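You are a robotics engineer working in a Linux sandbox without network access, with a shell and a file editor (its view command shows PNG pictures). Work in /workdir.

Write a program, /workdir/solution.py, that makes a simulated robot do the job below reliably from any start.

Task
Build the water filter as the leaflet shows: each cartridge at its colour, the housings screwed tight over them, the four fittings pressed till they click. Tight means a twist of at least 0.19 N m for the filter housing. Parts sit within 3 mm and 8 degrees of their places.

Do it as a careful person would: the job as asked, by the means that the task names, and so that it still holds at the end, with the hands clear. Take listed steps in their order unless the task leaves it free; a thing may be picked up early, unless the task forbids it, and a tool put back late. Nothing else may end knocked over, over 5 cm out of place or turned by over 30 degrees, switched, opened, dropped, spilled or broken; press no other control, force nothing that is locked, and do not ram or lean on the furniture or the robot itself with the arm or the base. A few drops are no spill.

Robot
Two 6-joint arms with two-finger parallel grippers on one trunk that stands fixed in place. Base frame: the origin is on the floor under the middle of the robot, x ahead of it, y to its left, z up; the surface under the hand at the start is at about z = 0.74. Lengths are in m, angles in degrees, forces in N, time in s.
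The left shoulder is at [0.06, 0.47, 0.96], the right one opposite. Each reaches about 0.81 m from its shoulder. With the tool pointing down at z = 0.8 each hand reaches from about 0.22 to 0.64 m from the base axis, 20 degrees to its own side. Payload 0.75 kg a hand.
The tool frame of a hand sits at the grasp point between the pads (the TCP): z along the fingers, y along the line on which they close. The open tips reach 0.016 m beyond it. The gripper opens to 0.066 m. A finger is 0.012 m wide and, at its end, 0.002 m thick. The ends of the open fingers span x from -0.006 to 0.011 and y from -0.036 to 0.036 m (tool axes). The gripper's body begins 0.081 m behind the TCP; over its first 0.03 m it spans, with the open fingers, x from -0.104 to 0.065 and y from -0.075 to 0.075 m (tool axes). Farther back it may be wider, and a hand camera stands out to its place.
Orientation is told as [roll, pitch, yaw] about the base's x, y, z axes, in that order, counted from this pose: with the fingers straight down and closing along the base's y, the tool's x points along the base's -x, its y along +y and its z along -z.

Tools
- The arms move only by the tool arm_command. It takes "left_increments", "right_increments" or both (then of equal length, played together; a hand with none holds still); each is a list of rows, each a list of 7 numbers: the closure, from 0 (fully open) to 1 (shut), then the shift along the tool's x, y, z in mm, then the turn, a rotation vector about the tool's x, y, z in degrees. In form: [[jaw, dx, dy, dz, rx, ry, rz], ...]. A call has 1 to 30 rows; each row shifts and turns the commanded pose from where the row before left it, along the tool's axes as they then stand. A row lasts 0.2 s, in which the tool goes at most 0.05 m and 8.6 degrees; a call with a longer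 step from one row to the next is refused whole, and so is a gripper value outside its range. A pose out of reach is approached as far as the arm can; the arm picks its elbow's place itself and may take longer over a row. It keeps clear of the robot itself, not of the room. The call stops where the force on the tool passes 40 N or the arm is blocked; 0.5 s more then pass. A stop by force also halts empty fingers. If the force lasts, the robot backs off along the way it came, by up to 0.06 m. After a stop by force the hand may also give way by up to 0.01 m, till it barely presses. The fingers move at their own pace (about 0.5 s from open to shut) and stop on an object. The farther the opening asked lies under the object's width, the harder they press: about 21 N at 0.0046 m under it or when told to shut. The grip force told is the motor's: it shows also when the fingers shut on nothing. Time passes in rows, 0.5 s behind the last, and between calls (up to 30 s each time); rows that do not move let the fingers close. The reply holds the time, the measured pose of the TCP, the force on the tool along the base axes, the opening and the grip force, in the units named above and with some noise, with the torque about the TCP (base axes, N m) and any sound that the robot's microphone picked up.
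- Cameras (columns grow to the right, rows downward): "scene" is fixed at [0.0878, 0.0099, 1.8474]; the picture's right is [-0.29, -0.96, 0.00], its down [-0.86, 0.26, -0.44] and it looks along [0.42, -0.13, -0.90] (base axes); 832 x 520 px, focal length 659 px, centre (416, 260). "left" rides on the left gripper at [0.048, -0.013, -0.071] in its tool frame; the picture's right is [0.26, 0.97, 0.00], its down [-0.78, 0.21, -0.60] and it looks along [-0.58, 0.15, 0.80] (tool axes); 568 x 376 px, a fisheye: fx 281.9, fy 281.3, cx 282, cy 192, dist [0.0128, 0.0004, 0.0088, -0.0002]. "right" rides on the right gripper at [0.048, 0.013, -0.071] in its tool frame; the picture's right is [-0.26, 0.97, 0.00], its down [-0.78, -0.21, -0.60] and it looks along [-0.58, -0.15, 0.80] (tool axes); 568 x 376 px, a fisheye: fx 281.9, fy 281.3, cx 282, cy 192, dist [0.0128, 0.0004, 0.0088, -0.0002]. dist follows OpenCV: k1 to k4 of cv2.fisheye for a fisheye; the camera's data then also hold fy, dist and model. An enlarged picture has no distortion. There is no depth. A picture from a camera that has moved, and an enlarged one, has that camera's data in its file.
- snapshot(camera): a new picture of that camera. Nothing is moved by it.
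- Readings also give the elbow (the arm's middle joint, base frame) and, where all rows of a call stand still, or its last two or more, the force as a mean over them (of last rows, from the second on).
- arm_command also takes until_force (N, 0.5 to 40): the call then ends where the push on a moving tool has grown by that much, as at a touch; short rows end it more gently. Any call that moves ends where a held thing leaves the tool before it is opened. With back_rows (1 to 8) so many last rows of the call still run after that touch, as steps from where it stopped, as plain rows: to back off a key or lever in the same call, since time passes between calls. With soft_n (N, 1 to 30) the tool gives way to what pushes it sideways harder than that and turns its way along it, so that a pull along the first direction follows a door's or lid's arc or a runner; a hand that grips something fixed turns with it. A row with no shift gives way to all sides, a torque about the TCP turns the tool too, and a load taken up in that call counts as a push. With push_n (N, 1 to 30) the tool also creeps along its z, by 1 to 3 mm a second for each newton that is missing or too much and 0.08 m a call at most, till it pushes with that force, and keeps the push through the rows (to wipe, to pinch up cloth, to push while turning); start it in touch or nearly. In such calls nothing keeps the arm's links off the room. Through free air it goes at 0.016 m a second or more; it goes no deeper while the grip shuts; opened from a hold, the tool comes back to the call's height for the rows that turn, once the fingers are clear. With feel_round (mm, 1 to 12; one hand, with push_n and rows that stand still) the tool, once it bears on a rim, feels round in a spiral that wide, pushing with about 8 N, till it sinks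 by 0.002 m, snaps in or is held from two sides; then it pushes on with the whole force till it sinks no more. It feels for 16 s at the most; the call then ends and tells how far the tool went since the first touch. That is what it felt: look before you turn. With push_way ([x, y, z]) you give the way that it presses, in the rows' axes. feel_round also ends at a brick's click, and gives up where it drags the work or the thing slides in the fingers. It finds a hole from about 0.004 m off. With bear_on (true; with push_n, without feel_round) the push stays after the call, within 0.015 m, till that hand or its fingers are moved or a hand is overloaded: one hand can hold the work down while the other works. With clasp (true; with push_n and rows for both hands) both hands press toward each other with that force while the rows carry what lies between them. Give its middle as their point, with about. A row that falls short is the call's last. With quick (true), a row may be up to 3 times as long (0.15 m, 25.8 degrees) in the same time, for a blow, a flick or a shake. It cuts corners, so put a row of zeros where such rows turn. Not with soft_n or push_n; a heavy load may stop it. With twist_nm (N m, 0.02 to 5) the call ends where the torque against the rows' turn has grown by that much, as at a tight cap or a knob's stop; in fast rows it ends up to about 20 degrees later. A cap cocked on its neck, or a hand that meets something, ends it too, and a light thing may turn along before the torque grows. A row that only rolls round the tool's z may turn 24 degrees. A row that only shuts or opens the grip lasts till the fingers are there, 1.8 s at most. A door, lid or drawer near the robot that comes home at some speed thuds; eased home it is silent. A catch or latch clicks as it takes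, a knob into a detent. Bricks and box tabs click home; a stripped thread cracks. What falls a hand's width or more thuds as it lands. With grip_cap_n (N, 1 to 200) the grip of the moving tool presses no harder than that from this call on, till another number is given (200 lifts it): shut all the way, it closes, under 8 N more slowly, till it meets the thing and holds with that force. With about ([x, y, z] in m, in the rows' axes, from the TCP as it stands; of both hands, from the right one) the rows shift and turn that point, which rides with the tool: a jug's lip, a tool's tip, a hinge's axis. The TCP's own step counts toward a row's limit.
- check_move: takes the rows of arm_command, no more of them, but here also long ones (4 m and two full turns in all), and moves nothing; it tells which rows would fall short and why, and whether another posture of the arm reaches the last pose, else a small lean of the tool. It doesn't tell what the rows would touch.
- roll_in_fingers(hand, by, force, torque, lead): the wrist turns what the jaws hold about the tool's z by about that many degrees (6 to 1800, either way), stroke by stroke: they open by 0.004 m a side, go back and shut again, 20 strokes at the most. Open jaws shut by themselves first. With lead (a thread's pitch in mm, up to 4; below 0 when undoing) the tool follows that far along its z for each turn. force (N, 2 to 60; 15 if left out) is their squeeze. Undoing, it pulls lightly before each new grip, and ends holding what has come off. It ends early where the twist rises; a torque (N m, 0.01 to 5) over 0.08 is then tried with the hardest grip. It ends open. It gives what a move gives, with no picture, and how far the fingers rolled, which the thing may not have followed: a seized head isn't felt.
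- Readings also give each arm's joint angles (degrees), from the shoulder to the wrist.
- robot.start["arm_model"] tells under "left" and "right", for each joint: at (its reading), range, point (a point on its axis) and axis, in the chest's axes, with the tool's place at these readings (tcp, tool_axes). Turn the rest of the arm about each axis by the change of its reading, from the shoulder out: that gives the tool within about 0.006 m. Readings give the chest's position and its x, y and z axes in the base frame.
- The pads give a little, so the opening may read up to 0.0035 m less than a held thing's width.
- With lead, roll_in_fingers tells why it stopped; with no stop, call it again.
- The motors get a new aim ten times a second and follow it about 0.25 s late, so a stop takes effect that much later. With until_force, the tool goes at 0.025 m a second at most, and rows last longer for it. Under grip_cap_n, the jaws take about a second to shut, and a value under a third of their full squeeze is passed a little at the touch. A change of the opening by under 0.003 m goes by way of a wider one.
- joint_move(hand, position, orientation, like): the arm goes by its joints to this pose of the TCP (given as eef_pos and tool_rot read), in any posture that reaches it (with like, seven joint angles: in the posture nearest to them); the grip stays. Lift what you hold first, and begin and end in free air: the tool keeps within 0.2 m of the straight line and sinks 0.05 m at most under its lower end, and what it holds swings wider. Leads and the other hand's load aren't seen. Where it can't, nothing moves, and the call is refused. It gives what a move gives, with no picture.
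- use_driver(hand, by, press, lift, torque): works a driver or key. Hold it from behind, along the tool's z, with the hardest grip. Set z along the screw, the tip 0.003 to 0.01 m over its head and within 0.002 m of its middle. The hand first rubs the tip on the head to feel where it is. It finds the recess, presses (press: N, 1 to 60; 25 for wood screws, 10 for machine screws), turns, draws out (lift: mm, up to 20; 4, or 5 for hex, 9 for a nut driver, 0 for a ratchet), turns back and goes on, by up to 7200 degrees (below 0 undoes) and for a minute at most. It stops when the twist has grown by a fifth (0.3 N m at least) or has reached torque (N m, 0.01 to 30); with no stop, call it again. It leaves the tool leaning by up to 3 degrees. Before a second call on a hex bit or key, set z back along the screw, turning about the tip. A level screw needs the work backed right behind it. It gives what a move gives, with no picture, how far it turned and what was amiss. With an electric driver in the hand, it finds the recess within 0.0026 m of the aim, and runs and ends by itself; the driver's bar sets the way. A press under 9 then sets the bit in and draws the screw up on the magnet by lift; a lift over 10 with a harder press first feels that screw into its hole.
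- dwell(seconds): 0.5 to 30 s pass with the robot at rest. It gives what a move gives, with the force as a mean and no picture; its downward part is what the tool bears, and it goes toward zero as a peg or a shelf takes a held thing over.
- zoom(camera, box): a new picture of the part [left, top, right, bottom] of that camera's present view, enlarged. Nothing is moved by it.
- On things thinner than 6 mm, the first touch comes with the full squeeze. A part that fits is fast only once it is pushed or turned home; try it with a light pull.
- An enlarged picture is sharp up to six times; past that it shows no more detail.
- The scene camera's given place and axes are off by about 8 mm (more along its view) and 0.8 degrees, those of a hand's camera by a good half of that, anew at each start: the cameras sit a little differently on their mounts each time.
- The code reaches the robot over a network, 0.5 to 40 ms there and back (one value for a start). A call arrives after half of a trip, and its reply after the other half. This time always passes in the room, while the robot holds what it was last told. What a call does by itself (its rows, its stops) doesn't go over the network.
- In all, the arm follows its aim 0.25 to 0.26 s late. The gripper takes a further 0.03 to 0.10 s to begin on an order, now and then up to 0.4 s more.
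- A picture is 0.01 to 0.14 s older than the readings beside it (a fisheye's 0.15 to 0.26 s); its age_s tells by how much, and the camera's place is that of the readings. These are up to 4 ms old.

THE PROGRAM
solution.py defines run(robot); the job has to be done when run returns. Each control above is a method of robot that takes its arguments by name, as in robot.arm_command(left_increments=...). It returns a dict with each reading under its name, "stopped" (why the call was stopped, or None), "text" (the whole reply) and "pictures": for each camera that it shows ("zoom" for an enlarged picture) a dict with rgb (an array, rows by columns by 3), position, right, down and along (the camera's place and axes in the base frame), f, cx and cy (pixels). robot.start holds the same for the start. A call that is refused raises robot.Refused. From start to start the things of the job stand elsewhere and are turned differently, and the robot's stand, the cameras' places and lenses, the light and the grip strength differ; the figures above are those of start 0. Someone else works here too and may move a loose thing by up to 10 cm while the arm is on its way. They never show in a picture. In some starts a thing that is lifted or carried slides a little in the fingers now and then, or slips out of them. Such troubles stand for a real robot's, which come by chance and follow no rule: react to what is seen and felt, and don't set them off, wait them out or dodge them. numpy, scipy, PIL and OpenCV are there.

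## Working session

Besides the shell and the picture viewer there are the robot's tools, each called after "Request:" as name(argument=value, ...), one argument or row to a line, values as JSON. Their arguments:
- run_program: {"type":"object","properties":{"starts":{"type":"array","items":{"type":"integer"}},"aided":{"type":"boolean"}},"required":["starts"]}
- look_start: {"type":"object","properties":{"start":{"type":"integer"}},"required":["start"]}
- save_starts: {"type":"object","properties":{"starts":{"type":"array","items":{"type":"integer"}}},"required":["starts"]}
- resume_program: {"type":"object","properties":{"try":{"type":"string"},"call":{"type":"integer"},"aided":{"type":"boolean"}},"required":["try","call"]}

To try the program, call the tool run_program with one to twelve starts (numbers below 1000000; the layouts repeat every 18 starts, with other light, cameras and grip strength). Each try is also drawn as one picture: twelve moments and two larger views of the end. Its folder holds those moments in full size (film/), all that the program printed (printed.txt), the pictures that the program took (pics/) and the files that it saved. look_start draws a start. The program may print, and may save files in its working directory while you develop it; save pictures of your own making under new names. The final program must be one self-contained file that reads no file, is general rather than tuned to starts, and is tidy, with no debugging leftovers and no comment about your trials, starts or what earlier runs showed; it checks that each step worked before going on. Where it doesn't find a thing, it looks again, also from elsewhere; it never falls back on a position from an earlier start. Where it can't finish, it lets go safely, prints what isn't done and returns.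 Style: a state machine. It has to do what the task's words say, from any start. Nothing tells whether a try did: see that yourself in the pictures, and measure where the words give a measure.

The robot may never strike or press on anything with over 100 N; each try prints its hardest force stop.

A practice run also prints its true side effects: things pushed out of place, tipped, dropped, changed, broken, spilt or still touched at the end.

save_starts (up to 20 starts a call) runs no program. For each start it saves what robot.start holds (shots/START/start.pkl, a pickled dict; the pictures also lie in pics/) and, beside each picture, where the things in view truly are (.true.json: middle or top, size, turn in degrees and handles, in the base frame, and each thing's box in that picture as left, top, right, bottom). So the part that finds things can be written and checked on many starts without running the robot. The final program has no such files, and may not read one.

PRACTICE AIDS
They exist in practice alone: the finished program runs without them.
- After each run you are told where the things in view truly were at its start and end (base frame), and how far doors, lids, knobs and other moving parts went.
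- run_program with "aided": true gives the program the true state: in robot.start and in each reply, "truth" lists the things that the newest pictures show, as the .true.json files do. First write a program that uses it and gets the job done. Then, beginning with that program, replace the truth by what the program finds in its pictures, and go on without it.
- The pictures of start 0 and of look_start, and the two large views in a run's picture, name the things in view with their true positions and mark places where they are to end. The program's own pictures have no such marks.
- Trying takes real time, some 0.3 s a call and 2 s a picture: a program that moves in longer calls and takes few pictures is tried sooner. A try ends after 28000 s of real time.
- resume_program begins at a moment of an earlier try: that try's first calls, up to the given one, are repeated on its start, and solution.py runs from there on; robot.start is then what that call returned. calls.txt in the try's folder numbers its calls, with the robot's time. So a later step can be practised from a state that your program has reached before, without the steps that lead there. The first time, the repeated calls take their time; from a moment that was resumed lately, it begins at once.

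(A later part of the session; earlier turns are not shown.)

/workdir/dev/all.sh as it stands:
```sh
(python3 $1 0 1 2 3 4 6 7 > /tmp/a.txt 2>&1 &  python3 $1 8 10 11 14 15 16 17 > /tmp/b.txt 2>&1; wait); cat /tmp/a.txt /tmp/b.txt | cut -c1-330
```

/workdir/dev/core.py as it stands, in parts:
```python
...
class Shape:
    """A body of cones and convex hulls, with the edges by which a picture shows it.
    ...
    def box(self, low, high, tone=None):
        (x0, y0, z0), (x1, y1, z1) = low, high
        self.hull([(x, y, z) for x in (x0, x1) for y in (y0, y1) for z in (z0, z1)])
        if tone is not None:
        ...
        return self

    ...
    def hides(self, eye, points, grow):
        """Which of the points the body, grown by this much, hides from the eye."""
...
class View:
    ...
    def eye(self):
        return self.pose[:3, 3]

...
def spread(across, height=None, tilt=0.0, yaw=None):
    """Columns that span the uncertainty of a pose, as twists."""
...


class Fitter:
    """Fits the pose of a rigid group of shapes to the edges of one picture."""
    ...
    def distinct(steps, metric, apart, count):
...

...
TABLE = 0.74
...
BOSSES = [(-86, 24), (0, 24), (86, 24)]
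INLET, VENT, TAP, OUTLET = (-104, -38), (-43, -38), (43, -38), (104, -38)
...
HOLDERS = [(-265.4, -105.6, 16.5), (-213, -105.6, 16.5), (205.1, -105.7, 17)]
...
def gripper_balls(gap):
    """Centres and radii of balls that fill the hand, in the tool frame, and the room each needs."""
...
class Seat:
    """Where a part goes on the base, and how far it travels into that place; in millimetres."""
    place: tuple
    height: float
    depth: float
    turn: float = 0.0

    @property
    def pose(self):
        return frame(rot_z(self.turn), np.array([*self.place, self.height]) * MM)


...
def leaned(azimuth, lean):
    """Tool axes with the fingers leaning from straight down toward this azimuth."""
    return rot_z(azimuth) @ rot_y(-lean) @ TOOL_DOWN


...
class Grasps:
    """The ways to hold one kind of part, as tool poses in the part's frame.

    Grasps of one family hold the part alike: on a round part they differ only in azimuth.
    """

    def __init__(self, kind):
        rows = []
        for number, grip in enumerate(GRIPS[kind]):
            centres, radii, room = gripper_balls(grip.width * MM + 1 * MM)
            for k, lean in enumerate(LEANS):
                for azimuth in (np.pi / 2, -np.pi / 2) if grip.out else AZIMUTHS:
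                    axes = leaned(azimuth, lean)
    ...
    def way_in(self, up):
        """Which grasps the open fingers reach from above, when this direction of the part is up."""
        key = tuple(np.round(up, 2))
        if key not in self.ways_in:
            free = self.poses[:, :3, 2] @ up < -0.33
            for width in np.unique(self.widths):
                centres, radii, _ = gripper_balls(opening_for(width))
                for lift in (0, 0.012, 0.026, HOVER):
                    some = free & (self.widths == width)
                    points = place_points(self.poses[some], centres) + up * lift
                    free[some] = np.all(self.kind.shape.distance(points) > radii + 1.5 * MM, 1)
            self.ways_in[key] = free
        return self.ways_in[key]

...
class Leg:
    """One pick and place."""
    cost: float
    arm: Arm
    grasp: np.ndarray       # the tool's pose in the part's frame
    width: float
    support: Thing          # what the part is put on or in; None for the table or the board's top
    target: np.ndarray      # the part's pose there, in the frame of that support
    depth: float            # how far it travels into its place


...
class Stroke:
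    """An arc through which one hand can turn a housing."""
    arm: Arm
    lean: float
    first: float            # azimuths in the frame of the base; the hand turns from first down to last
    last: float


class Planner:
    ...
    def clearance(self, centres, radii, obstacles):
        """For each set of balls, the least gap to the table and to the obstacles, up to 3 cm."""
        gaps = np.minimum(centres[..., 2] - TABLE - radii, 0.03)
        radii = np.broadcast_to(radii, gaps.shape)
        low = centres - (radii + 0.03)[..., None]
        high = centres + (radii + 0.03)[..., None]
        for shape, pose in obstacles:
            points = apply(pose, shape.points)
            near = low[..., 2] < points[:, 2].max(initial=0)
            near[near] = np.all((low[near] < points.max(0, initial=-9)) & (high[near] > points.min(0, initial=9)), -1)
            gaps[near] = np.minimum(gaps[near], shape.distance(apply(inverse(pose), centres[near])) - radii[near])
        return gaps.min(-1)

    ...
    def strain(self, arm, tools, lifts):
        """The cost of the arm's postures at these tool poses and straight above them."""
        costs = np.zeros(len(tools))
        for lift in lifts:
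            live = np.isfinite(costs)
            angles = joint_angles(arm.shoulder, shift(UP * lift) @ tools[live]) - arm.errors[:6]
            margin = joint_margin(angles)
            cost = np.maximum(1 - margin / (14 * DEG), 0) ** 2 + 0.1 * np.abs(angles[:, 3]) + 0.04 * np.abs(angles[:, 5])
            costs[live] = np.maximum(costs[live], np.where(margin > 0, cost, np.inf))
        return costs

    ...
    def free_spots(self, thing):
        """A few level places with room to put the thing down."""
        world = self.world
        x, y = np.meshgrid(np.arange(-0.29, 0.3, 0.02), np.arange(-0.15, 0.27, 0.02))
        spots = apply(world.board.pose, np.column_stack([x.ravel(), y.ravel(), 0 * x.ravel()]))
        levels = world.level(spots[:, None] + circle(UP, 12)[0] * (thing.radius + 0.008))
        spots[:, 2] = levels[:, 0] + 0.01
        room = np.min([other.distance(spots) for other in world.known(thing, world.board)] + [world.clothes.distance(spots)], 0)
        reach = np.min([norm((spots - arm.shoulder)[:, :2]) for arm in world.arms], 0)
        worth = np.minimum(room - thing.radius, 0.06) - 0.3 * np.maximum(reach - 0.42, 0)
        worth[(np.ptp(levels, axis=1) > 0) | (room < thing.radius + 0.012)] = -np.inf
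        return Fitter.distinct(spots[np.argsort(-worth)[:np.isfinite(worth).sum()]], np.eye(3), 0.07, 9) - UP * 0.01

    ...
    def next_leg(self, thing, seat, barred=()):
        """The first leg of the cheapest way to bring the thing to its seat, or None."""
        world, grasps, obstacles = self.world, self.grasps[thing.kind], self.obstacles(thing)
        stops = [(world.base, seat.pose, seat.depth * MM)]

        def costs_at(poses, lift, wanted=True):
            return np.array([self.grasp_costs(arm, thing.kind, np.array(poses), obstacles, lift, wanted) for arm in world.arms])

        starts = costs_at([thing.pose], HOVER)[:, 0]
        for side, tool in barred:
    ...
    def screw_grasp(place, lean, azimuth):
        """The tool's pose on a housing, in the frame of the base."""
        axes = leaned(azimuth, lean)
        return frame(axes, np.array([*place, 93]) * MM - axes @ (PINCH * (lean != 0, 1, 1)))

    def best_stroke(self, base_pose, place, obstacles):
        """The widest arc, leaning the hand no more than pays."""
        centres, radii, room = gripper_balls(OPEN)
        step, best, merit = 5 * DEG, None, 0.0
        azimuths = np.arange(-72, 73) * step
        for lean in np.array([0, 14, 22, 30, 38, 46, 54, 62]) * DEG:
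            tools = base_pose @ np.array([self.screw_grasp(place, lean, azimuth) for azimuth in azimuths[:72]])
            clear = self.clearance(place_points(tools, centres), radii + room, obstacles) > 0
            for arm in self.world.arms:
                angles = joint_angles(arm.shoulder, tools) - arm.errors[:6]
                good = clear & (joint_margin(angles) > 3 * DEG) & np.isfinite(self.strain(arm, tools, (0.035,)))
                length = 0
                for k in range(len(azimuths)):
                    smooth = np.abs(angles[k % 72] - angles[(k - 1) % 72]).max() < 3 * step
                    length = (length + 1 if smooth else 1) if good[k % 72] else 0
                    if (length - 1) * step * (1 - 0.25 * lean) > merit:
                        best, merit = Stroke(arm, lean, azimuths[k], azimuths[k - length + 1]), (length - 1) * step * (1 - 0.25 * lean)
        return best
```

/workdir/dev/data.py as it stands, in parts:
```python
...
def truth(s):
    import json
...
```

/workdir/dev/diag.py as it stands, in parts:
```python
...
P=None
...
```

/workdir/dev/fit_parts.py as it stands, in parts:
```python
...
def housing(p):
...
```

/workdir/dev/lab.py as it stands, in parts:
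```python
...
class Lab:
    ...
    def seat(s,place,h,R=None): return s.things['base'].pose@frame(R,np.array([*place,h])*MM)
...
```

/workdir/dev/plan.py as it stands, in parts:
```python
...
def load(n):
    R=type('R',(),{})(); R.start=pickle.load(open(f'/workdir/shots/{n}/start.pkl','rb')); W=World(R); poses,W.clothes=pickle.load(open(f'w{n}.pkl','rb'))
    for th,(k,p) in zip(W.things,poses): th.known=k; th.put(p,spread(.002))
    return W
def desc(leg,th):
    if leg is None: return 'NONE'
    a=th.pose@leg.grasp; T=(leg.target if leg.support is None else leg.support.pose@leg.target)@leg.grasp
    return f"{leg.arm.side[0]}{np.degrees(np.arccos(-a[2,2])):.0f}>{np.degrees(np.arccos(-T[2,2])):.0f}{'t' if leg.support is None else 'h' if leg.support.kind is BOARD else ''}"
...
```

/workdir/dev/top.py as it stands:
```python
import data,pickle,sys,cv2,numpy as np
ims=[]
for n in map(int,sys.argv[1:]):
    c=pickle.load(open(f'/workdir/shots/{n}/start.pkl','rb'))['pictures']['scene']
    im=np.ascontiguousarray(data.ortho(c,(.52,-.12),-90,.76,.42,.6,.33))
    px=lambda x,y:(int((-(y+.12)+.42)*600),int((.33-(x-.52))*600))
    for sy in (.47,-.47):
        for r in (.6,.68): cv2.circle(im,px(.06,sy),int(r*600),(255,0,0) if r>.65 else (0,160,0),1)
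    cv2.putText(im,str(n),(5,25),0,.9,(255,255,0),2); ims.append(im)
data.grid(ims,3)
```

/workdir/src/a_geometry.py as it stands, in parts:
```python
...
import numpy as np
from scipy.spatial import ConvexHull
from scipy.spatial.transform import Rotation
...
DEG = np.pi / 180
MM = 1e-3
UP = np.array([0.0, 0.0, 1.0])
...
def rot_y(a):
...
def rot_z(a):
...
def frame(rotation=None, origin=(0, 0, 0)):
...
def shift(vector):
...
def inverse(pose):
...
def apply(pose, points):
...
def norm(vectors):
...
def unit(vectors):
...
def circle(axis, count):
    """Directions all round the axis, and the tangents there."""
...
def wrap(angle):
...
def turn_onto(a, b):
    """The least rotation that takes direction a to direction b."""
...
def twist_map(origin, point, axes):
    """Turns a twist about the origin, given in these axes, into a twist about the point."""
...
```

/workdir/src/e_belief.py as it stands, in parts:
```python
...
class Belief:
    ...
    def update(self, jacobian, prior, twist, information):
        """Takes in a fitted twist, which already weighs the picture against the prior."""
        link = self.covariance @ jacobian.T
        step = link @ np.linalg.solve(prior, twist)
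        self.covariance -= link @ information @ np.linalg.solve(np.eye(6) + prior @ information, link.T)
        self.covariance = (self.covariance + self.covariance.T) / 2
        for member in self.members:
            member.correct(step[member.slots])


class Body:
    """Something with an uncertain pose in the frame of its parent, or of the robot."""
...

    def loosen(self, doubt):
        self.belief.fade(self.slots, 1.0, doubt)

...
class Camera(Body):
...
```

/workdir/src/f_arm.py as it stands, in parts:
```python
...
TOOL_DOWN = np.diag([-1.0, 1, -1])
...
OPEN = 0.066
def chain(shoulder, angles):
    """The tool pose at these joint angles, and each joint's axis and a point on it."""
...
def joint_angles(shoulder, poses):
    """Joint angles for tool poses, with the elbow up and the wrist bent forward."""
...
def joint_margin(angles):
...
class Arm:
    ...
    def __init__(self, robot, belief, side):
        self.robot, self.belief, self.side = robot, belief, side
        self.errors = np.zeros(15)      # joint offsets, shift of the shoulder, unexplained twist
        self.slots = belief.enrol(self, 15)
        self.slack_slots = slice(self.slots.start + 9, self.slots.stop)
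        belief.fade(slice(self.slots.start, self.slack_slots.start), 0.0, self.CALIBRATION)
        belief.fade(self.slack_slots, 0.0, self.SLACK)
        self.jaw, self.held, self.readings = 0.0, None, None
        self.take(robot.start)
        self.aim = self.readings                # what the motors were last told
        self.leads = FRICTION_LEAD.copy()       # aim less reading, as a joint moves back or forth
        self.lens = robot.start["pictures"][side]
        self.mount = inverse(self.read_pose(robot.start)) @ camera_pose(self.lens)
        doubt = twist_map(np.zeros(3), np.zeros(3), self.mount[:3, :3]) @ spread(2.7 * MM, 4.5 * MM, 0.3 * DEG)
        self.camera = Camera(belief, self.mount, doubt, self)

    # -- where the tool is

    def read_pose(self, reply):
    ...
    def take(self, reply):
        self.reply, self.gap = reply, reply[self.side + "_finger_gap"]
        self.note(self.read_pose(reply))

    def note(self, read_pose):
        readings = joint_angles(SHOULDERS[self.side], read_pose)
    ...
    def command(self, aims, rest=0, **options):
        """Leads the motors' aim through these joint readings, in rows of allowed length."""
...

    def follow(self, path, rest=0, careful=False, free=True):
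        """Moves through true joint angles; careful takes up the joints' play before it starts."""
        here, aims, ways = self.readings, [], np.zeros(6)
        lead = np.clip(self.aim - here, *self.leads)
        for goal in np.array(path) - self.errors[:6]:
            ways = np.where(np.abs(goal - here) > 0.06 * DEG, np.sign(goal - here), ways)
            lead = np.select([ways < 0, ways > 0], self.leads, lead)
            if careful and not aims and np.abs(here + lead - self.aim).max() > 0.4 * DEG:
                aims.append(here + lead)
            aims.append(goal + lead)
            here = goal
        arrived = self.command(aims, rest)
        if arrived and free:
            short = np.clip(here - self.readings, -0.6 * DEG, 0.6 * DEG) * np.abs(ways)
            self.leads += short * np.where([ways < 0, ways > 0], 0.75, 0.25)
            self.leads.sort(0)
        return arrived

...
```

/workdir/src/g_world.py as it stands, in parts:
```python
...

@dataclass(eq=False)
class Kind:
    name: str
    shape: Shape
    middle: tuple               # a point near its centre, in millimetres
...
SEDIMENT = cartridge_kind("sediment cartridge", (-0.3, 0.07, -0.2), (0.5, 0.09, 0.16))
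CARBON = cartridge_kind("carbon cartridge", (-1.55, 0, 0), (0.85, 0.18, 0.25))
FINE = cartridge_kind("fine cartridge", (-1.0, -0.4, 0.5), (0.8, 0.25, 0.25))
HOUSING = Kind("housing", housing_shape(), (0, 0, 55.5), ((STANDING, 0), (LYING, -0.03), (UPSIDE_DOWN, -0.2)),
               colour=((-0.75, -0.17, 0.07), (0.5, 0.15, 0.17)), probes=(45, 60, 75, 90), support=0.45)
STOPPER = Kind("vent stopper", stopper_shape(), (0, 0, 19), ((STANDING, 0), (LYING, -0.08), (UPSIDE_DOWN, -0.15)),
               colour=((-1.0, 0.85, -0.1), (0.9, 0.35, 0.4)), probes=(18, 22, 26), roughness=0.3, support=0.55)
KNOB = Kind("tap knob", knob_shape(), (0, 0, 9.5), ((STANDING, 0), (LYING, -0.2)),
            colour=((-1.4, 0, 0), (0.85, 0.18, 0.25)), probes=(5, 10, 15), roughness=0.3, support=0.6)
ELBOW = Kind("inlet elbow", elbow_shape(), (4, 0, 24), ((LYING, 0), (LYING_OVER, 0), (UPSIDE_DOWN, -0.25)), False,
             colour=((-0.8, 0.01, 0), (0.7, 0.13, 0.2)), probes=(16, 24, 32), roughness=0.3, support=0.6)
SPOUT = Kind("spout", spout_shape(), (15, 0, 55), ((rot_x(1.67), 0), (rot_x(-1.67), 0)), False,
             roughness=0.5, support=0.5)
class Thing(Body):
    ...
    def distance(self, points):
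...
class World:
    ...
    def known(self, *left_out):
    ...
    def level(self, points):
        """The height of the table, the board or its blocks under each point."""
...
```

```bash
cd /workdir; python3 - <<'EOF'
import re
def sub(f,a,b):
    s=open(f).read(); assert s.count(a)==1,(f,a,s.count(a)); open(f,'w').write(s.replace(a,b))

# belief
sub('src/e_belief.py','''        for member in self.members:
            member.correct(step[member.slots])
''','''        self.correct(step)

    def observe(self, row, miss, doubt):
        """Takes in that one quantity, with this row of the Jacobian, is greater by so much."""
        link = self.covariance @ row
        variance = row @ link + doubt ** 2
        self.covariance -= np.outer(link, link) / variance
        self.correct(link * miss / variance)

    def correct(self, step):
        for member in self.members:
            member.correct(step[member.slots])

    def redefine(self, slots, jacobian):
        change = np.eye(self.SIZE)
        change[slots] = jacobian
        self.covariance = change @ self.covariance @ change.T
''')
sub('src/e_belief.py','''    def loosen(self, doubt):''','''    def pass_to(self, parent):
        """From now on it moves with this parent; what is known of its pose is kept."""
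        local, middle = self.pose, self.middle
        jacobian = self.jacobian(middle)
        if parent is not None:
            local = inverse(parent.pose) @ local
            jacobian = twist_map(middle, middle, parent.pose[:3, :3].T) @ (jacobian - parent.jacobian(middle))
        self.belief.redefine(self.slots, jacobian)
        self.local, self.parent = local, parent

    def loosen(self, doubt):''')

# arm
sub('src/f_arm.py','''        self.jaw, self.held, self.readings = 0.0, None, None
''','''        self.jaw, self.held, self.readings = 0.0, None, None
        self.calibrated = self.clicked = False
''')
sub('src/f_arm.py','''        self.note(self.read_pose(reply))

''','''        self.clicked |= any(word in line for line in reply["text"].splitlines() if "heard" in line for word in ("snap", "click"))
        self.note(self.read_pose(reply))

''')
sub('src/f_arm.py','def follow(self, path, rest=0, careful=False, free=True):','def follow(self, path, rest=0, careful=False, free=True, **options):')
sub('src/f_arm.py','arrived = self.command(aims, rest)','arrived = self.command(aims, rest, **options)')
sub('src/f_arm.py','''        self.camera = Camera(belief, self.mount, doubt, self)
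''','''        self.camera = Camera(belief, self.mount, doubt, self)
        self.fingers = Body(belief, np.eye(4), spread(0), self)
''')
EOF
cat > src/h_plan.py <<'EOF'


# ------------------------------------------------------------------------------------ grasps

PINCH = np.array([3.5, 0, 13]) * MM         # the point between the fingertips that takes a part
HOVER = 0.045
AZIMUTHS = np.arange(24) * 15 * DEG
LEANS = np.array([0, *(side * lean for lean in (12, 24, 34, 43, 51, 58, 65, 77, 90, 103, 115, 124, 133, 142) for side in (1, -1))]) * DEG


@dataclass
class Grip:
    """Where the fingers pinch a part, in millimetres; with no closing line, anyhow across its axis."""
    centre: tuple
    width: float
    cost: float = 0.0
    closing: tuple = None


@dataclass
class Seat:
    """Where a part goes on the base, and how far it travels into that place; in millimetres."""
    place: tuple
    height: float
    depth: float
    turn: float = 0.0

    @property
    def pose(self):
        return frame(rot_z(self.turn), np.array([*self.place, self.height]) * MM)


CARTRIDGE_GRIPS = [Grip((0, 0, 72), 38.8), Grip((0, 0, 50), 38.8, 0.4)]
GRIPS = {SEDIMENT: CARTRIDGE_GRIPS, CARBON: CARTRIDGE_GRIPS, FINE: CARTRIDGE_GRIPS,
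         HOUSING: [Grip((0, 0, 88), 54), Grip((0, 0, 62), 54, 0.3), Grip((0, 0, 36), 54, 0.9)],
         STOPPER: [Grip((0, 0, 22.5), 16.4)],
         KNOB: [Grip((0, 0, 12), 26.3), Grip((0, 0, 9.5), 19, 1.0, (0, 0, 1))],
         ELBOW: [Grip((0, 0, 30), 18), Grip((8, 0, 30), 34, 0.1, (1, 0, 0)), Grip((0, 0, 19.5), 38.9, 0.6, (0, 0, 1))],
         SPOUT: [Grip((0, 0, 23), 24.9), Grip((0, 0, 48), 9, 1.0), Grip((0, 0, 70), 9, 1.4),
                 Grip((7.6, 0, 98.2), 9, 1.6, (-1, 0, 1)), Grip((26, 0, 105.8), 9, 1.8, (0, 0, 1))]}
CARTRIDGE_SEATS = {kind: Seat(place, 9.7, 16) for kind, place in zip((SEDIMENT, CARBON, FINE), BOSSES)}
HOUSING_SEATS = [Seat(place, 7, 94) for place in BOSSES]
FITTING_SEATS = {STOPPER: Seat(VENT, -12.4, 12.4), KNOB: Seat(TAP, 0.5, 13.5),
                 ELBOW: Seat(INLET, -13, 13, np.pi), SPOUT: Seat(OUTLET, -12.4, 12.4, -np.pi / 2)}


def leaned(azimuth, lean):
    """Tool axes with the fingers leaning from straight down toward this azimuth."""
    return rot_z(azimuth) @ rot_y(-lean) @ TOOL_DOWN


def opening_for(width):
    return min(width + 0.014, OPEN)


def place_points(poses, points):
    return points @ np.swapaxes(poses[..., :3, :3], -1, -2) + poses[..., None, :3, 3]


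class Grasps:
    """The ways to hold one kind of part, as tool poses in the part's frame.

    Grasps of one family hold the part alike: on a round part they differ only in azimuth.
    """

    def __init__(self, kind):
        rows = []
        for number, grip in enumerate(GRIPS[kind]):
            centres, radii, room = gripper_balls(grip.width * MM + 1 * MM)
            if grip.closing is None:
                turns = [(k, leaned(azimuth, lean)) for k, lean in enumerate(LEANS) for azimuth in AZIMUTHS]
            else:
                turns = [(side, turn_onto(np.eye(3)[1], way * np.array(grip.closing)) @ leaned(0, lean))
                         for side, way in enumerate((1, -1)) for lean in np.arange(45) * 8 * DEG]
            for k, axes in turns:
                pose = frame(axes, np.array(grip.centre) * MM - axes @ PINCH)
                if np.all(kind.shape.distance(apply(pose, centres)) > radii + (room - 2 * MM) * (room > 4.5 * MM) - 0.3 * MM):
                    rows.append((pose, grip.width * MM, number * len(LEANS) + k if kind.round else len(rows), grip.cost))
        self.kind = kind
        self.poses, self.widths, self.families, self.costs = (np.array(column) for column in zip(*rows))
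        self.ways_in = {}

    def way_in(self, up):
        """Which grasps the open fingers reach from above, when this direction of the part is up."""
        key = tuple(np.round(up, 2))
        if key not in self.ways_in:
            free = (self.poses[:, :3, 2] @ up < -0.33) & (np.abs(self.poses[:, :3, 1] @ up) < 0.4)
            for width in np.unique(self.widths):
                centres, radii, _ = gripper_balls(opening_for(width))
                for lift in (0, 0.012, 0.026, HOVER):
                    some = free & (self.widths == width)
                    points = place_points(self.poses[some], centres) + up * lift
                    free[some] = np.all(self.kind.shape.distance(points) > radii + 1.5 * MM, 1)
            self.ways_in[key] = free
        return self.ways_in[key]

    def by_family(self, costs):
        least = np.full((*costs.shape[:-1], self.families.max() + 1), np.inf)
        np.minimum.at(least.T, self.families, costs.T)
        return least


# ---------------------------------------------------------------------------------- planning

@dataclass
class Stop:
    """A place to put a part."""
    support: Thing          # what the part is put on or in; None for the table or the board's top
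    local: np.ndarray       # the part's pose there, in the frame of that support
    depth: float            # how far it travels into its place

    @property
    def pose(self):
        return self.local if self.support is None else self.support.pose @ self.local


@dataclass
class Leg:
    """One pick and place."""
    cost: float
    arm: Arm
    thing: Thing
    grasp: np.ndarray       # the tool's pose in the part's frame
    width: float
    stop: Stop


@dataclass
class Stroke:
    """An arc through which one hand can turn a housing."""
    arm: Arm
    lean: float
    first: float            # azimuths in the frame of the base; the hand turns from first down to last
    last: float


class Planner:
    def __init__(self, world):
        self.world = world
        self.grasps = {kind: Grasps(kind) for kind in GRIPS}

    # -- clearance

    def clearance(self, centres, radii, obstacles):
        """For each set of balls, the least gap to the table and to the obstacles, up to 3 cm."""
        gaps = np.minimum(centres[..., 2] - TABLE - radii, 0.03)
        radii = np.broadcast_to(radii, gaps.shape)
        low = centres - (radii + 0.03)[..., None]
        high = centres + (radii + 0.03)[..., None]
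        for shape, pose in obstacles:
            points = apply(pose, shape.points)
            near = low[..., 2] < points[:, 2].max(initial=0)
            near[near] = np.all((low[near] < points.max(0, initial=-9)) & (high[near] > points.min(0, initial=9)), -1)
            gaps[near] = np.minimum(gaps[near], shape.distance(apply(inverse(pose), centres[near])) - radii[near])
        return gaps.min(-1)

    def obstacles(self, *left_out):
        world = self.world
        things = [(thing.shape, thing.pose) for thing in world.known(*left_out)]
        return things + [(world.clothes if world.board.known else UNSEEN, np.eye(4))]

    def strain(self, arm, tools, lifts):
        """The cost of the arm's postures at these tool poses and straight above them."""
        costs = np.zeros(len(tools))
        for lift in lifts:
            live = np.isfinite(costs)
            angles = joint_angles(arm.shoulder, shift(UP * lift) @ tools[live]) - arm.errors[:6]
            margin = joint_margin(angles)
            cost = np.maximum(1 - margin / (14 * DEG), 0) ** 2 + 0.1 * np.abs(angles[:, 3]) + 0.04 * np.abs(angles[:, 5])
            costs[live] = np.maximum(costs[live], np.where(margin > 0, cost, np.inf))
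        return costs

    def tool_costs(self, arm, tools, width, obstacles, lift, lenient=False):
        """The cost of taking or leaving a part at each tool pose; infinite where it can't be done."""
        costs = self.strain(arm, tools, (lift, 0.0)) + 0.5 * (0.9 + tools[:, 2, 2]).clip(0)
        centres, radii, room = gripper_balls(opening_for(width))
        radii = radii + room - lenient * np.maximum(room / 2, 2 * MM)
        some = np.nonzero(np.isfinite(costs))[0]
        for chunk in np.array_split(some, len(some) // 4000 + 1):
            points = place_points(tools[chunk], centres)
            clear = self.clearance(points, radii, obstacles) > 0
            spare = self.clearance(points[clear, 12:], radii[12:], obstacles)
            costs[chunk[clear]] += 1.2 * np.maximum(1 - spare / 0.012, 0) ** 2
            costs[chunk[~clear]] = np.inf
        return costs

    def grasp_costs(self, arm, kind, poses, obstacles, lift):
        """The cost of each grasp on a part at each of the poses."""
        grasps = self.grasps[kind]
        costs = np.full((len(poses), len(grasps.poses)), np.inf)
        open_ways = np.array([grasps.way_in(pose[2, :3]) for pose in poses])
        for width in np.unique(grasps.widths):
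            at, which = np.nonzero(open_ways & (grasps.widths == width))
            costs[at, which] = self.tool_costs(arm, poses[at] @ grasps.poses[which], width, obstacles, lift)
        return costs + grasps.costs + 6 * (poses[:, 2, :3] @ grasps.poses[:, :3, 1].T) ** 2

    # -- pick and place

    def free_spots(self, thing):
        """A few level places with room to put the thing down."""
        world = self.world
        x, y = np.meshgrid(np.arange(-0.29, 0.3, 0.02), np.arange(-0.15, 0.27, 0.02))
        spots = apply(world.board.pose, np.column_stack([x.ravel(), y.ravel(), 0 * x.ravel()]))
        levels = world.level(spots[:, None] + circle(UP, 12)[0] * (thing.radius + 0.008))
        spots[:, 2] = levels[:, 0] + 0.01
        room = np.min([other.distance(spots) for other in world.known(thing, world.board)] + [world.clothes.distance(spots)], 0)
        reach = np.min([norm((spots - arm.shoulder)[:, :2]) for arm in world.arms], 0)
        worth = np.minimum(room - thing.radius, 0.06) - 0.3 * np.maximum(reach - 0.42, 0)
        worth[(np.ptp(levels, axis=1) > 0) | (room < thing.radius + 0.012)] = -np.inf
        return Fitter.distinct(spots[np.argsort(-worth)[:np.isfinite(worth).sum()]], np.eye(3), 0.07, 9) - UP * 0.01

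    def stopovers(self, thing, obstacles):
        """Places for putting the thing down to take it anew."""
        kind, board, spots, found = thing.kind, self.world.board, self.free_spots(thing), []
        for rest, odds in kind.rests:
            upright = rest[2, 2] > 0.99
            if odds > -0.1 and kind is not STOPPER:
                for spot in spots:
                    for yaw in [0.0] if upright else AZIMUTHS[::2]:
                        pose = frame(rot_z(yaw) @ rest, spot) @ shift(-thing.pivot)
                        found.append(Stop(None, shift(UP * (spot[2] - apply(pose, thing.shape.points)[:, 2].min())) @ pose, 0.0))
        if kind in (STOPPER, ELBOW, SPOUT):
            depth = FITTING_SEATS[kind].depth * MM
            for hole in np.array(HOLDERS) * MM:
                for yaw in [0.0] if kind.round else AZIMUTHS[::2]:
                    stop = Stop(board, frame(rot_z(yaw), hole - UP * depth), depth)
                    above = apply(stop.pose, thing.shape.points[thing.shape.points[:, 2] > depth + 2 * MM])
                    if self.clearance(above, 0.0, [entry for entry in obstacles if entry[0] is not board.shape]) > 0.008:
                        found.append(stop)
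        return found

    def next_leg(self, thing, seat, barred=()):
        """The first leg of the cheapest way to bring the thing to its seat, or None."""
        world, grasps, obstacles = self.world, self.grasps[thing.kind], self.obstacles(thing)
        stops = [Stop(world.base, seat.pose, seat.depth * MM)]

        def costs_at(places, lift):
            poses = np.array([place.pose for place in places])
            return np.array([self.grasp_costs(arm, thing.kind, poses, obstacles, lift) for arm in world.arms])

        starts = costs_at([thing], HOVER)[:, 0]
        for arm, axes in barred:
            alike = np.sum(grasps.poses[:, :3, :3] * (thing.pose[:3, :3].T @ axes), (1, 2)) > 2.85
            starts[world.arms.index(arm), alike] += 2.0
        ends = costs_at(stops, seat.depth * MM + 0.025)
        onward = grasps.by_family(ends)         # per arm, stop and family: the cost from there on
        totals = grasps.by_family(starts)[:, None] + onward
        extra = self.stopovers(thing, obstacles) if totals.min() > 2.5 and starts.min() < np.inf else []
        if extra:
            stops += extra
            between = costs_at(extra, HOVER)
            ends, families = np.concatenate([ends, between], 1), grasps.by_family(between)
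            penalty = np.array([2.0 + (stop.local[2, 2] < 0.99) * thing.kind.round for stop in extra])
            for _ in range(3):
                rest = (families + onward.min(1, keepdims=True)).min((0, 2)) + penalty
                onward = np.concatenate([onward[:, :1], families + rest[:, None]], 1)
            totals = grasps.by_family(starts)[:, None] + onward
        if not np.isfinite(totals.min()):
            return None
        arm, number, family = np.unravel_index(totals.argmin(), totals.shape)
        pick, put = (np.where(grasps.families == family, costs, np.inf).argmin() for costs in (starts[arm], ends[arm, number]))
        stop = stops[number]
        stop.local = stop.local @ grasps.poses[put] @ inverse(grasps.poses[pick])
        return Leg(totals.min(), world.arms[arm], thing, grasps.poses[pick], grasps.widths[pick], stop)

    def fit_stop(self, leg, stops):
        """The best of the stops for the part as it now sits in the hand, or None."""
        thing = leg.thing
        turns = [frame(rot_z(spin)) for spin in (wrap(np.arange(48) * 7.5 * DEG) if thing.kind.round else [0.0])]
        stops = [Stop(stop.support, stop.local @ turn, stop.depth) for stop in stops for turn in turns]
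        if not stops:
            return None
        tools = np.array([stop.pose for stop in stops]) @ inverse(thing.local)
        costs = self.tool_costs(leg.arm, tools, leg.width, self.obstacles(thing), max(stop.depth for stop in stops) + 0.015, True)
        costs += 0.3 * (np.arange(len(stops)) % len(turns) > 0)
        return stops[costs.argmin()] if np.isfinite(costs.min()) else None

    # -- screwing

    @staticmethod
    def screw_grasp(place, lean, azimuth):
        """The tool's pose on a housing, in the frame of the base."""
        axes = leaned(azimuth, lean)
        return frame(axes, np.array([*place, 93]) * MM - axes @ (PINCH * (lean != 0, 1, 1)))

    def best_stroke(self, base_pose, place, obstacles):
        """The widest arc, leaning the hand no more than pays."""
        centres, radii, room = gripper_balls(OPEN)
        step, best, merit = 5 * DEG, None, 0.0
        azimuths = np.arange(-72, 73) * step
        for lean in np.array([0, 14, 22, 30, 38, 46, 54, 62]) * DEG:
            tools = base_pose @ np.array([self.screw_grasp(place, lean, azimuth) for azimuth in azimuths[:72]])
            clear = self.clearance(place_points(tools, centres), radii + room, obstacles) > 0
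            for arm in self.world.arms:
                angles = joint_angles(arm.shoulder, tools) - arm.errors[:6]
                good = clear & (joint_margin(angles) > 3 * DEG) & np.isfinite(self.strain(arm, tools, (0.035,)))
                length = 0
                for k in range(len(azimuths)):
                    smooth = np.abs(angles[k % 72] - angles[(k - 1) % 72]).max() < 3 * step
                    length = (length + 1 if smooth else 1) if good[k % 72] else 0
                    if (length - 1) * step * (1 - 0.25 * lean) > merit:
                        best, merit = Stroke(arm, lean, azimuths[k], azimuths[k - length + 1]), (length - 1) * step * (1 - 0.25 * lean)
        return best

    # -- ways through the air

    def arm_clearance(self, arm, postures, obstacles):
        """The tool's places, and the least gap round the forearm, the hand and what it holds."""
        centres, radii, _ = gripper_balls(arm.gap)
        if arm.held is not None:
            centres = np.vstack([centres, apply(arm.held.local, arm.held.shape.points[::2])])
        links = [chain(arm.shoulder, angles) for angles in postures]
        tools = np.array([tool for tool, _, _ in links])
        forearms = np.array([np.linspace(places[2], places[3], 6) for _, _, places in links])
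        radii = np.concatenate([[0.045] * 6, radii, np.zeros(len(centres) - len(radii))])
        return tools[:, :3, 3], self.clearance(np.concatenate([forearms, place_points(tools, centres)], 1), radii, obstacles)

    def waypoints(self, arm, angles):
        """Postures above and behind this one."""
        tool = chain(arm.shoulder, angles)[0]
        back = -rot_z(angles[0])[:, 0]
        steps = [UP * rise + back * inward for rise, inward in ((0.04, 0), (0.09, 0), (0.16, 0), (0.04, 0.04), (0.09, 0.07), (0.17, 0.14))]
        postures = [joint_angles(arm.shoulder, shift(step) @ tool) for step in steps]
        postures.append(np.array([angles[0], -12 * DEG, 82 * DEG, 0, 85 * DEG, angles[5] / 2]))
        return [posture for posture in postures if joint_margin(posture) > 0]

    def route(self, arm, goal):
        """Postures that lead to the goal clear of everything, or None."""
        others = [(other.shape(), np.eye(4)) for other in self.world.arms if other is not arm]
        obstacles = self.obstacles(arm.held) + others
        nodes = np.array([arm.angles, goal, *self.waypoints(arm, arm.angles), *self.waypoints(arm, goal)])
        ends, end_gaps = self.arm_clearance(arm, nodes[:2], obstacles)
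        for margin, ramp in ((0.028, 0.3), (0.012, 0.1), (0.005, 0.0)):
            lengths = norm((nodes[:, None] - nodes) * (2, 2, 1.5, 1, 1, 0.7)) + 0.25
            checked = set()
            while True:
                total, before = dijkstra(lengths, indices=0, return_predecessors=True)
                if not np.isfinite(total[1]):
                    break
                path = [1]
                while path[0] != 0:
                    path.insert(0, before[path[0]])
                for a, b in zip(path, path[1:]):
                    if (a, b) not in checked:
                        postures = np.linspace(nodes[a], nodes[b], int(lengths[a, b] / 0.06) + 2)
                        places, gaps = self.arm_clearance(arm, postures, obstacles)
                        needed = (end_gaps + ramp * norm(places[:, None] - ends)).min(1).clip(max=margin) - 2 * MM
                        if np.any(gaps < needed):
                            lengths[a, b] = np.inf
                            break
                        checked.add((a, b))
                else:
                    return list(nodes[path[1:]])
        return None

    def viewpoint(self, arm, target, distance, earlier=()):
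        """A posture from which the hand camera sees the target, unlike the earlier ones; or None."""
        lens = arm.camera.local
        sight = unit(lens[:3, 2] - 0.35 * lens[:3, 1])      # past the fingertips
        axes = [leaned(azimuth, lean * DEG) for azimuth in AZIMUTHS[::2] for lean in (-35, -18, 0, 18, 35, 50, 65)]
        tools = np.array([frame(turn, target - turn @ (lens[:3, 3] + sight * distance * far)) for turn in axes for far in (1, 1.3, 1.7)])
        postures = joint_angles(arm.shoulder, tools)
        eyes = place_points(tools, lens[None, :3, 3])[:, 0]
        rays = unit(target - eyes)
        costs = 0.25 * norm(postures - arm.angles) + 2 * norm(eyes - target) / distance + 2.5 * rays[:, 2]
        for posture in earlier:
            costs += 3 * np.exp(-norm(postures - posture) ** 2 / 0.8)
        for thing in self.world.known(arm.held):
            if thing.distance(target[None])[0] > 2 * MM:
                back = inverse(thing.pose)
                costs += 3 * thing.shape.hides(apply(back, target), apply(back, eyes), 0.005)
        good = np.nonzero((joint_margin(postures) > 4 * DEG) & (rays[:, 2] < -0.35))[0]
        obstacles = self.obstacles(arm.held)
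        for k in good[np.argsort(costs[good])]:
            if self.arm_clearance(arm, postures[k:k + 1], obstacles)[1][0] > 0.028 and tools[k, 2, 3] > TABLE + 0.14:
                return postures[k]
        return None
EOF
python3 - <<'EOF'
def sub(f,a,b):
    s=open(f).read(); assert s.count(a)==1,(f,a,s.count(a)); open(f,'w').write(s.replace(a,b))
import os; os.chdir('/workdir')
sub('src/a_geometry.py','from scipy.spatial import ConvexHull','from scipy.sparse.csgraph import dijkstra\nfrom scipy.spatial import ConvexHull')
sub('src/g_world.py','''

@dataclass(eq=False)
class Kind:''','''UNSEEN = Shape().box((200, -800, 740), (950, 500, 880))       # where things may stand


@dataclass(eq=False)
class Kind:''')
sub('dev/plan.py',"T=(leg.target if leg.support is None else leg.support.pose@leg.target)@leg.grasp","T=leg.stop.pose@leg.grasp")
s=open('dev/plan.py').read().replace('leg.support','leg.stop.support').replace('leg.target if leg.stop.support is None else leg.stop.support.pose@leg.target','leg.stop.pose'); open('dev/plan.py','w').write(s)
EOF
python3 build.py; cd dev; sh all.sh plan.py
```

```text
0 22s ca:l34>34(0.2) ca:l24>24(0.0) ca:r13>12(0.0) ho:r24>24(0.1) [r22/170] ho:r0>0(0.0) [r0/320] ho:r34>34(0.2) [r0/320] st:r12>12(0.1) kn:r12>12(0.1) el:NONE sp:r9>6t(8.4),r53>43h,r34>34
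1 11s ca:l50>51t(3.4),r24>24 ca:l51>51(0.8) ca:r23>24(0.1) ho:r12>12(0.0) [r0/320] ho:r0>0(0.0) [r0/320] ho:r43>43t(6.5),r32>58 [r0/315] st:l33>34(0.5) kn:r24>24(0.2) el:l37>38t(9.9),l6>6t,l26>64h,l34>34 sp:NONE
2 15s ca:r58>59(1.4) ca:r43>43(1.1) ca:r25>24(0.0) ho:r34>34(0.2) [r38/95] ho:r24>24(0.0) [r30/140] ho:r12>12(0.0) [r0/320] st:r24>25(0.1) kn:r12>13(0.2) el:l31>56h(3.4),r16>17 sp:r54>43h(3.1),r34>34
3 18s ca:l24>24t(3.2),r58>58 ca:l43>43(0.5) ca:l23>24(0.0) ho:r65>65(1.2) [r54/10] ho:r51>51(0.5) [r46/60] ho:r44>43(0.3) [l38/115] st:r24>24(0.2) kn:r34>34(0.3) el:r16>16t(6.4),r34>56h,r34>34 sp:r47>51h(4.9),r43>43
4 27s ca:r34>34(0.2) ca:r43>43(0.7) ca:r12>12(0.0) ho:r0>0(0.0) [r0/315] ho:r12>12(0.0) [r0/320] ho:r33>25t(3.6),r39>51 [r0/320] st:r24>24(0.1) kn:r2>24(0.1) el:l29>30t(6.2),l26>64h,r16>16 sp:r23>19t(6.7),l53>43h,r34>34
6 16s ca:l51>51(0.5) ca:r34>33(0.3) ca:r34>33(0.1) ho:r34>33(0.2) [r38/95] ho:r24>23(0.1) [r14/160] ho:r34>34t(3.7),l39>51 [r0/320] st:l51>50(1.3) kn:l34>33(0.4) el:NONE sp:r42>58h(3.2),l34>34
7 14s ca:r58>58(2.1) ca:l58>58(1.4) ca:l33>34(0.2) ho:r59>58(0.8) [r46/35] ho:r43>43(0.4) [r38/75] ho:r34>34(0.2) [r30/105] st:r24>24(0.1) kn:r43>43(1.0) el:l27>64h(4.1),r40>40 sp:NONE
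8 20s ca:l51>51t(2.8),r0>0 ca:l58>58(1.6) ca:r34>34(0.2) ho:r34>34(0.2) [r38/100] ho:r24>24(0.0) [r30/140] ho:r12>12(0.0) [r0/315] st:l43>43(0.6) kn:r9>12(0.1) el:r27>26t(5.8),r34>56h,l34>34 sp:r53>43h(3.3),r34>34
10 11s ca:r51>51(0.9) ca:l58>58(1.5) ca:r24>24(0.0) ho:r24>24(0.1) [r14/160] ho:r0>0(0.0) [r0/320] ho:r13>12(0.0) [r0/320] st:r12>12(0.1) kn:r14>12(0.2) el:l26>64h(3.2),r24>24 sp:r46>51h(3.8),r34>34
11 12s ca:l43>43t(3.2),r24>24 ca:l51>51(0.6) ca:l34>34(0.2) ho:r12>12(0.0) [r0/320] ho:r0>0(0.0) [r0/315] ho:r43>43t(4.2),r32>58 [r0/320] st:r12>12(0.1) kn:r12>12(0.3) el:r26>64h(3.8),r16>16 sp:r37>51h(3.8),r34>34
14 9s ca:l34>34t(3.2),r51>51 ca:l58>58(1.1) ca:l41>43(0.3) ho:r57>58(0.7) [l46/70] ho:r34>34(0.2) [r38/90] ho:r34>34(0.1) [r30/130] st:r34>34(0.3) kn:r12>12(0.1) el:r34>56h(4.1),l32>32 sp:r40>51h(3.5),r34>34
15 14s ca:r34>34(0.3) ca:l43>43(0.4) ca:r13>12(0.0) ho:r34>34(0.2) [r38/115] ho:r12>12(0.0) [r0/315] ho:r0>0(0.0) [r0/320] st:l43>43h(2.9),r24>24 kn:r24>24(0.1) el:r42>48h(3.3),r34>34 sp:l51>51h(3.7),r34>34
16 17s ca:r24>25(0.0) ca:r34>33(0.3) ca:r1>1(0.0) ho:r0>1(0.0) [r0/320] ho:r0>1(0.0) [r0/320] ho:r0>1(0.0) [r0/320] st:r12>12(0.2) kn:r34>34(0.3) el:l35>40t(7.1),l26>64h,r24>24 sp:r35>58h(4.3),r34>34
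17 18s ca:l23>24t(2.0),r12>12 ca:l43>43(0.4) ca:l25>24(0.1) ho:r43>43(0.3) [l38/105] ho:r34>34(0.2) [r38/120] ho:r45>43t(6.0),r32>58 [r30/165] st:r24>24(0.1) kn:r13>12(0.1) el:NONE sp:r20>6t(7.9),r53>43h,r34>34
```

```bash
cd /workdir/dev; cat >> diag.py <<'EOF'
        w=G.way_in(th.pose[2,:3]); tools=th.pose@G.poses; reach=w&np.isfinite(P.strain(arm,tools,(0,HOVER)))
        res=[]
        for j in np.nonzero(reach)[0]:
            c,r,room=gripper_balls(opening_for(G.widths[j])); pts=place_points(tools[j:j+1],c)
            g=[(P.clearance(pts,r+room,[])[0],'table')]+[(P.clearance(pts,r+room,[(t.shape,t.pose)])[0],t.kind.name) for t in W.known(th)]+[(P.clearance(pts,r+room,[(W.clothes,np.eye(4))])[0],'cloth')]
            m=min(g,key=lambda e:e[0]); res.append((round(m[0]/MM,1),m[1],round(G.widths[j]/MM),round(np.degrees(np.arccos(-tools[j,2,2])))))
        print('      reach',reach.sum(),sorted(res)[::-1][:5], 'low',((th.points[:,2]-W.level(th.points)).min()/MM).round(1))
EOF
python3 diag.py 0:e 17:e 1:s 7:s 2>&1 | cut -c1-250; python3 top.py 0 17 1
```

```text
0:e at [0.64 0.12 0.75] zaxis [-0.98  0.21 -0.02] xaxis [ 0.21  0.98 -0.07] grasps 342 way_in 71
   right dist 0.83 starts 0 no obst 0 ends 24 dist 0.39
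      reach 0 [] low -9.1
   left dist 0.68 starts 0 no obst 4 ends 0 dist 0.7
      reach 10 [(np.float64(-4.5), 'board', 34, 27), (np.float64(-5.1), 'board', 34, 27), (np.float64(-5.4), 'board', 34, 35), (np.float64(-5.5), 'board', 34, 35), (np.float64(-6.3), 'board', 34, 43)] low -9.1
17:e at [0.69 0.17 0.75] zaxis [ 0.84  0.54 -0.02] xaxis [ 0.54 -0.84 -0.06] grasps 342 way_in 71
   right dist 0.9 starts 0 no obst 0 ends 1 dist 0.67
      reach 0 [] low -0.1
   left dist 0.7 starts 0 no obst 1 ends 31 dist 0.6
      reach 2 [(np.float64(-4.7), 'board', 39, 53), (np.float64(-14.6), 'table', 39, 49)] low -0.1
1:s at [ 0.51 -0.18  0.76] zaxis [-0.19  0.98 -0.08] xaxis [0.98 0.19 0.04] grasps 1529 way_in 202
   right dist 0.53 starts 0 no obst 146 ends 60 dist 0.37
      reach 153 [(np.float64(-8.7), 'housing', 25, 40), (np.float64(-9.8), 'housing', 25, 49), (np.float64(-10.2), 'board', 25, 49), (np.float64(-12.1), 'housing', 25, 13), (np.float64(-13.0), 'housing', 9, 24)] low -1.3
   left dist 0.79 starts 0 no obst 0 ends 0 dist 0.81
      reach 0 [] low -1.3
7:s at [ 0.3  -0.3   0.75] zaxis [-0.19  0.98 -0.03] xaxis [0.93 0.19 0.32] grasps 1529 way_in 185
   right dist 0.29 starts 5 no obst 5 ends 16 dist 0.7
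      reach 136 [(np.float64(1.3), 'board', 9, 19), (np.float64(1.2), 'board', 9, 26), (np.float64(0.7), 'board', 9, 7), (np.float64(0.5), 'board', 9, 22), (np.float64(0.5), 'board', 9, 15)] low -8.0
   left dist 0.81 starts 0 no obst 0 ends 0 dist 0.88
      reach 0 [] low -8.0
```

View /workdir/pics/a.png

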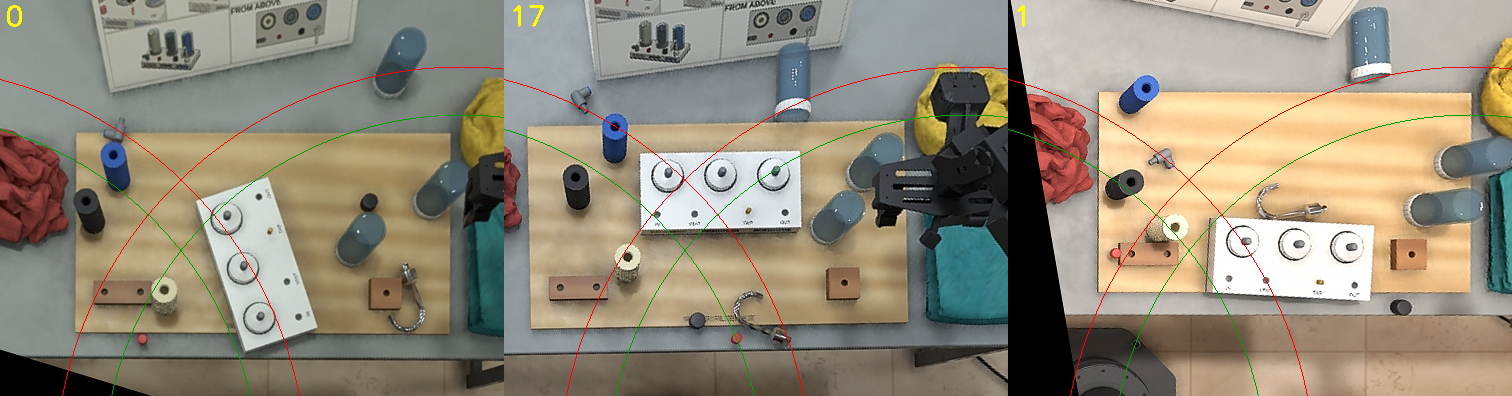

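```bash
cd /workdir/dev; cat > /tmp/d.py <<'EOF'
import sys; sys.path.insert(0,'/workdir/dev')
from plan import *
W=load(17); P=Planner(W); th=W.parts[8]; G=P.grasps[ELBOW]; arm=W.arms[1]; print(th.middle*1000, data.truth(17)[0].keys(), [t['centre'] for t in data.truth(17) if 'elbow' in t['name']])
w=G.way_in(th.pose[2,:3]); tools=th.pose@G.poses
for j in np.nonzero((G.widths>.038)&(tools[:,2,2]<-.5))[0]:
    if tools[j,0,2]>.2: print(w[j],np.degrees(np.arccos(-tools[j,2,2])).round(),(joint_angles(arm.shoulder,tools[j])/DEG).round())
EOF
python3 /tmp/d.py
```

```text
[690.64 169.63 748.71] dict_keys(['name', 'centre', 'size', 'yaw', 'tilt', 'foot_top_z', 'box']) [[0.692, 0.15, 0.748]]
True 29.0 [-20.  81.  11. -19.  66.  41.]
True 37.0 [-19.  71.  34. -30.  50.  53.]
True 45.0 [-18.  67.  46. -46.  40.  69.]
True 53.0 [-16.  66.  54. -66.  36.  88.]
True 57.0 [-15.  66.  57. -77.  35. -80.]
True 49.0 [ -17.   66.   52.  -57.   37. -100.]
True 41.0 [ -18.   68.   44.  -39.   43. -118.]
True 33.0 [ -19.   74.   28.  -25.   55. -132.]
True 25.0 [ -21.   81.   11.  -16.   70. -141.]
```

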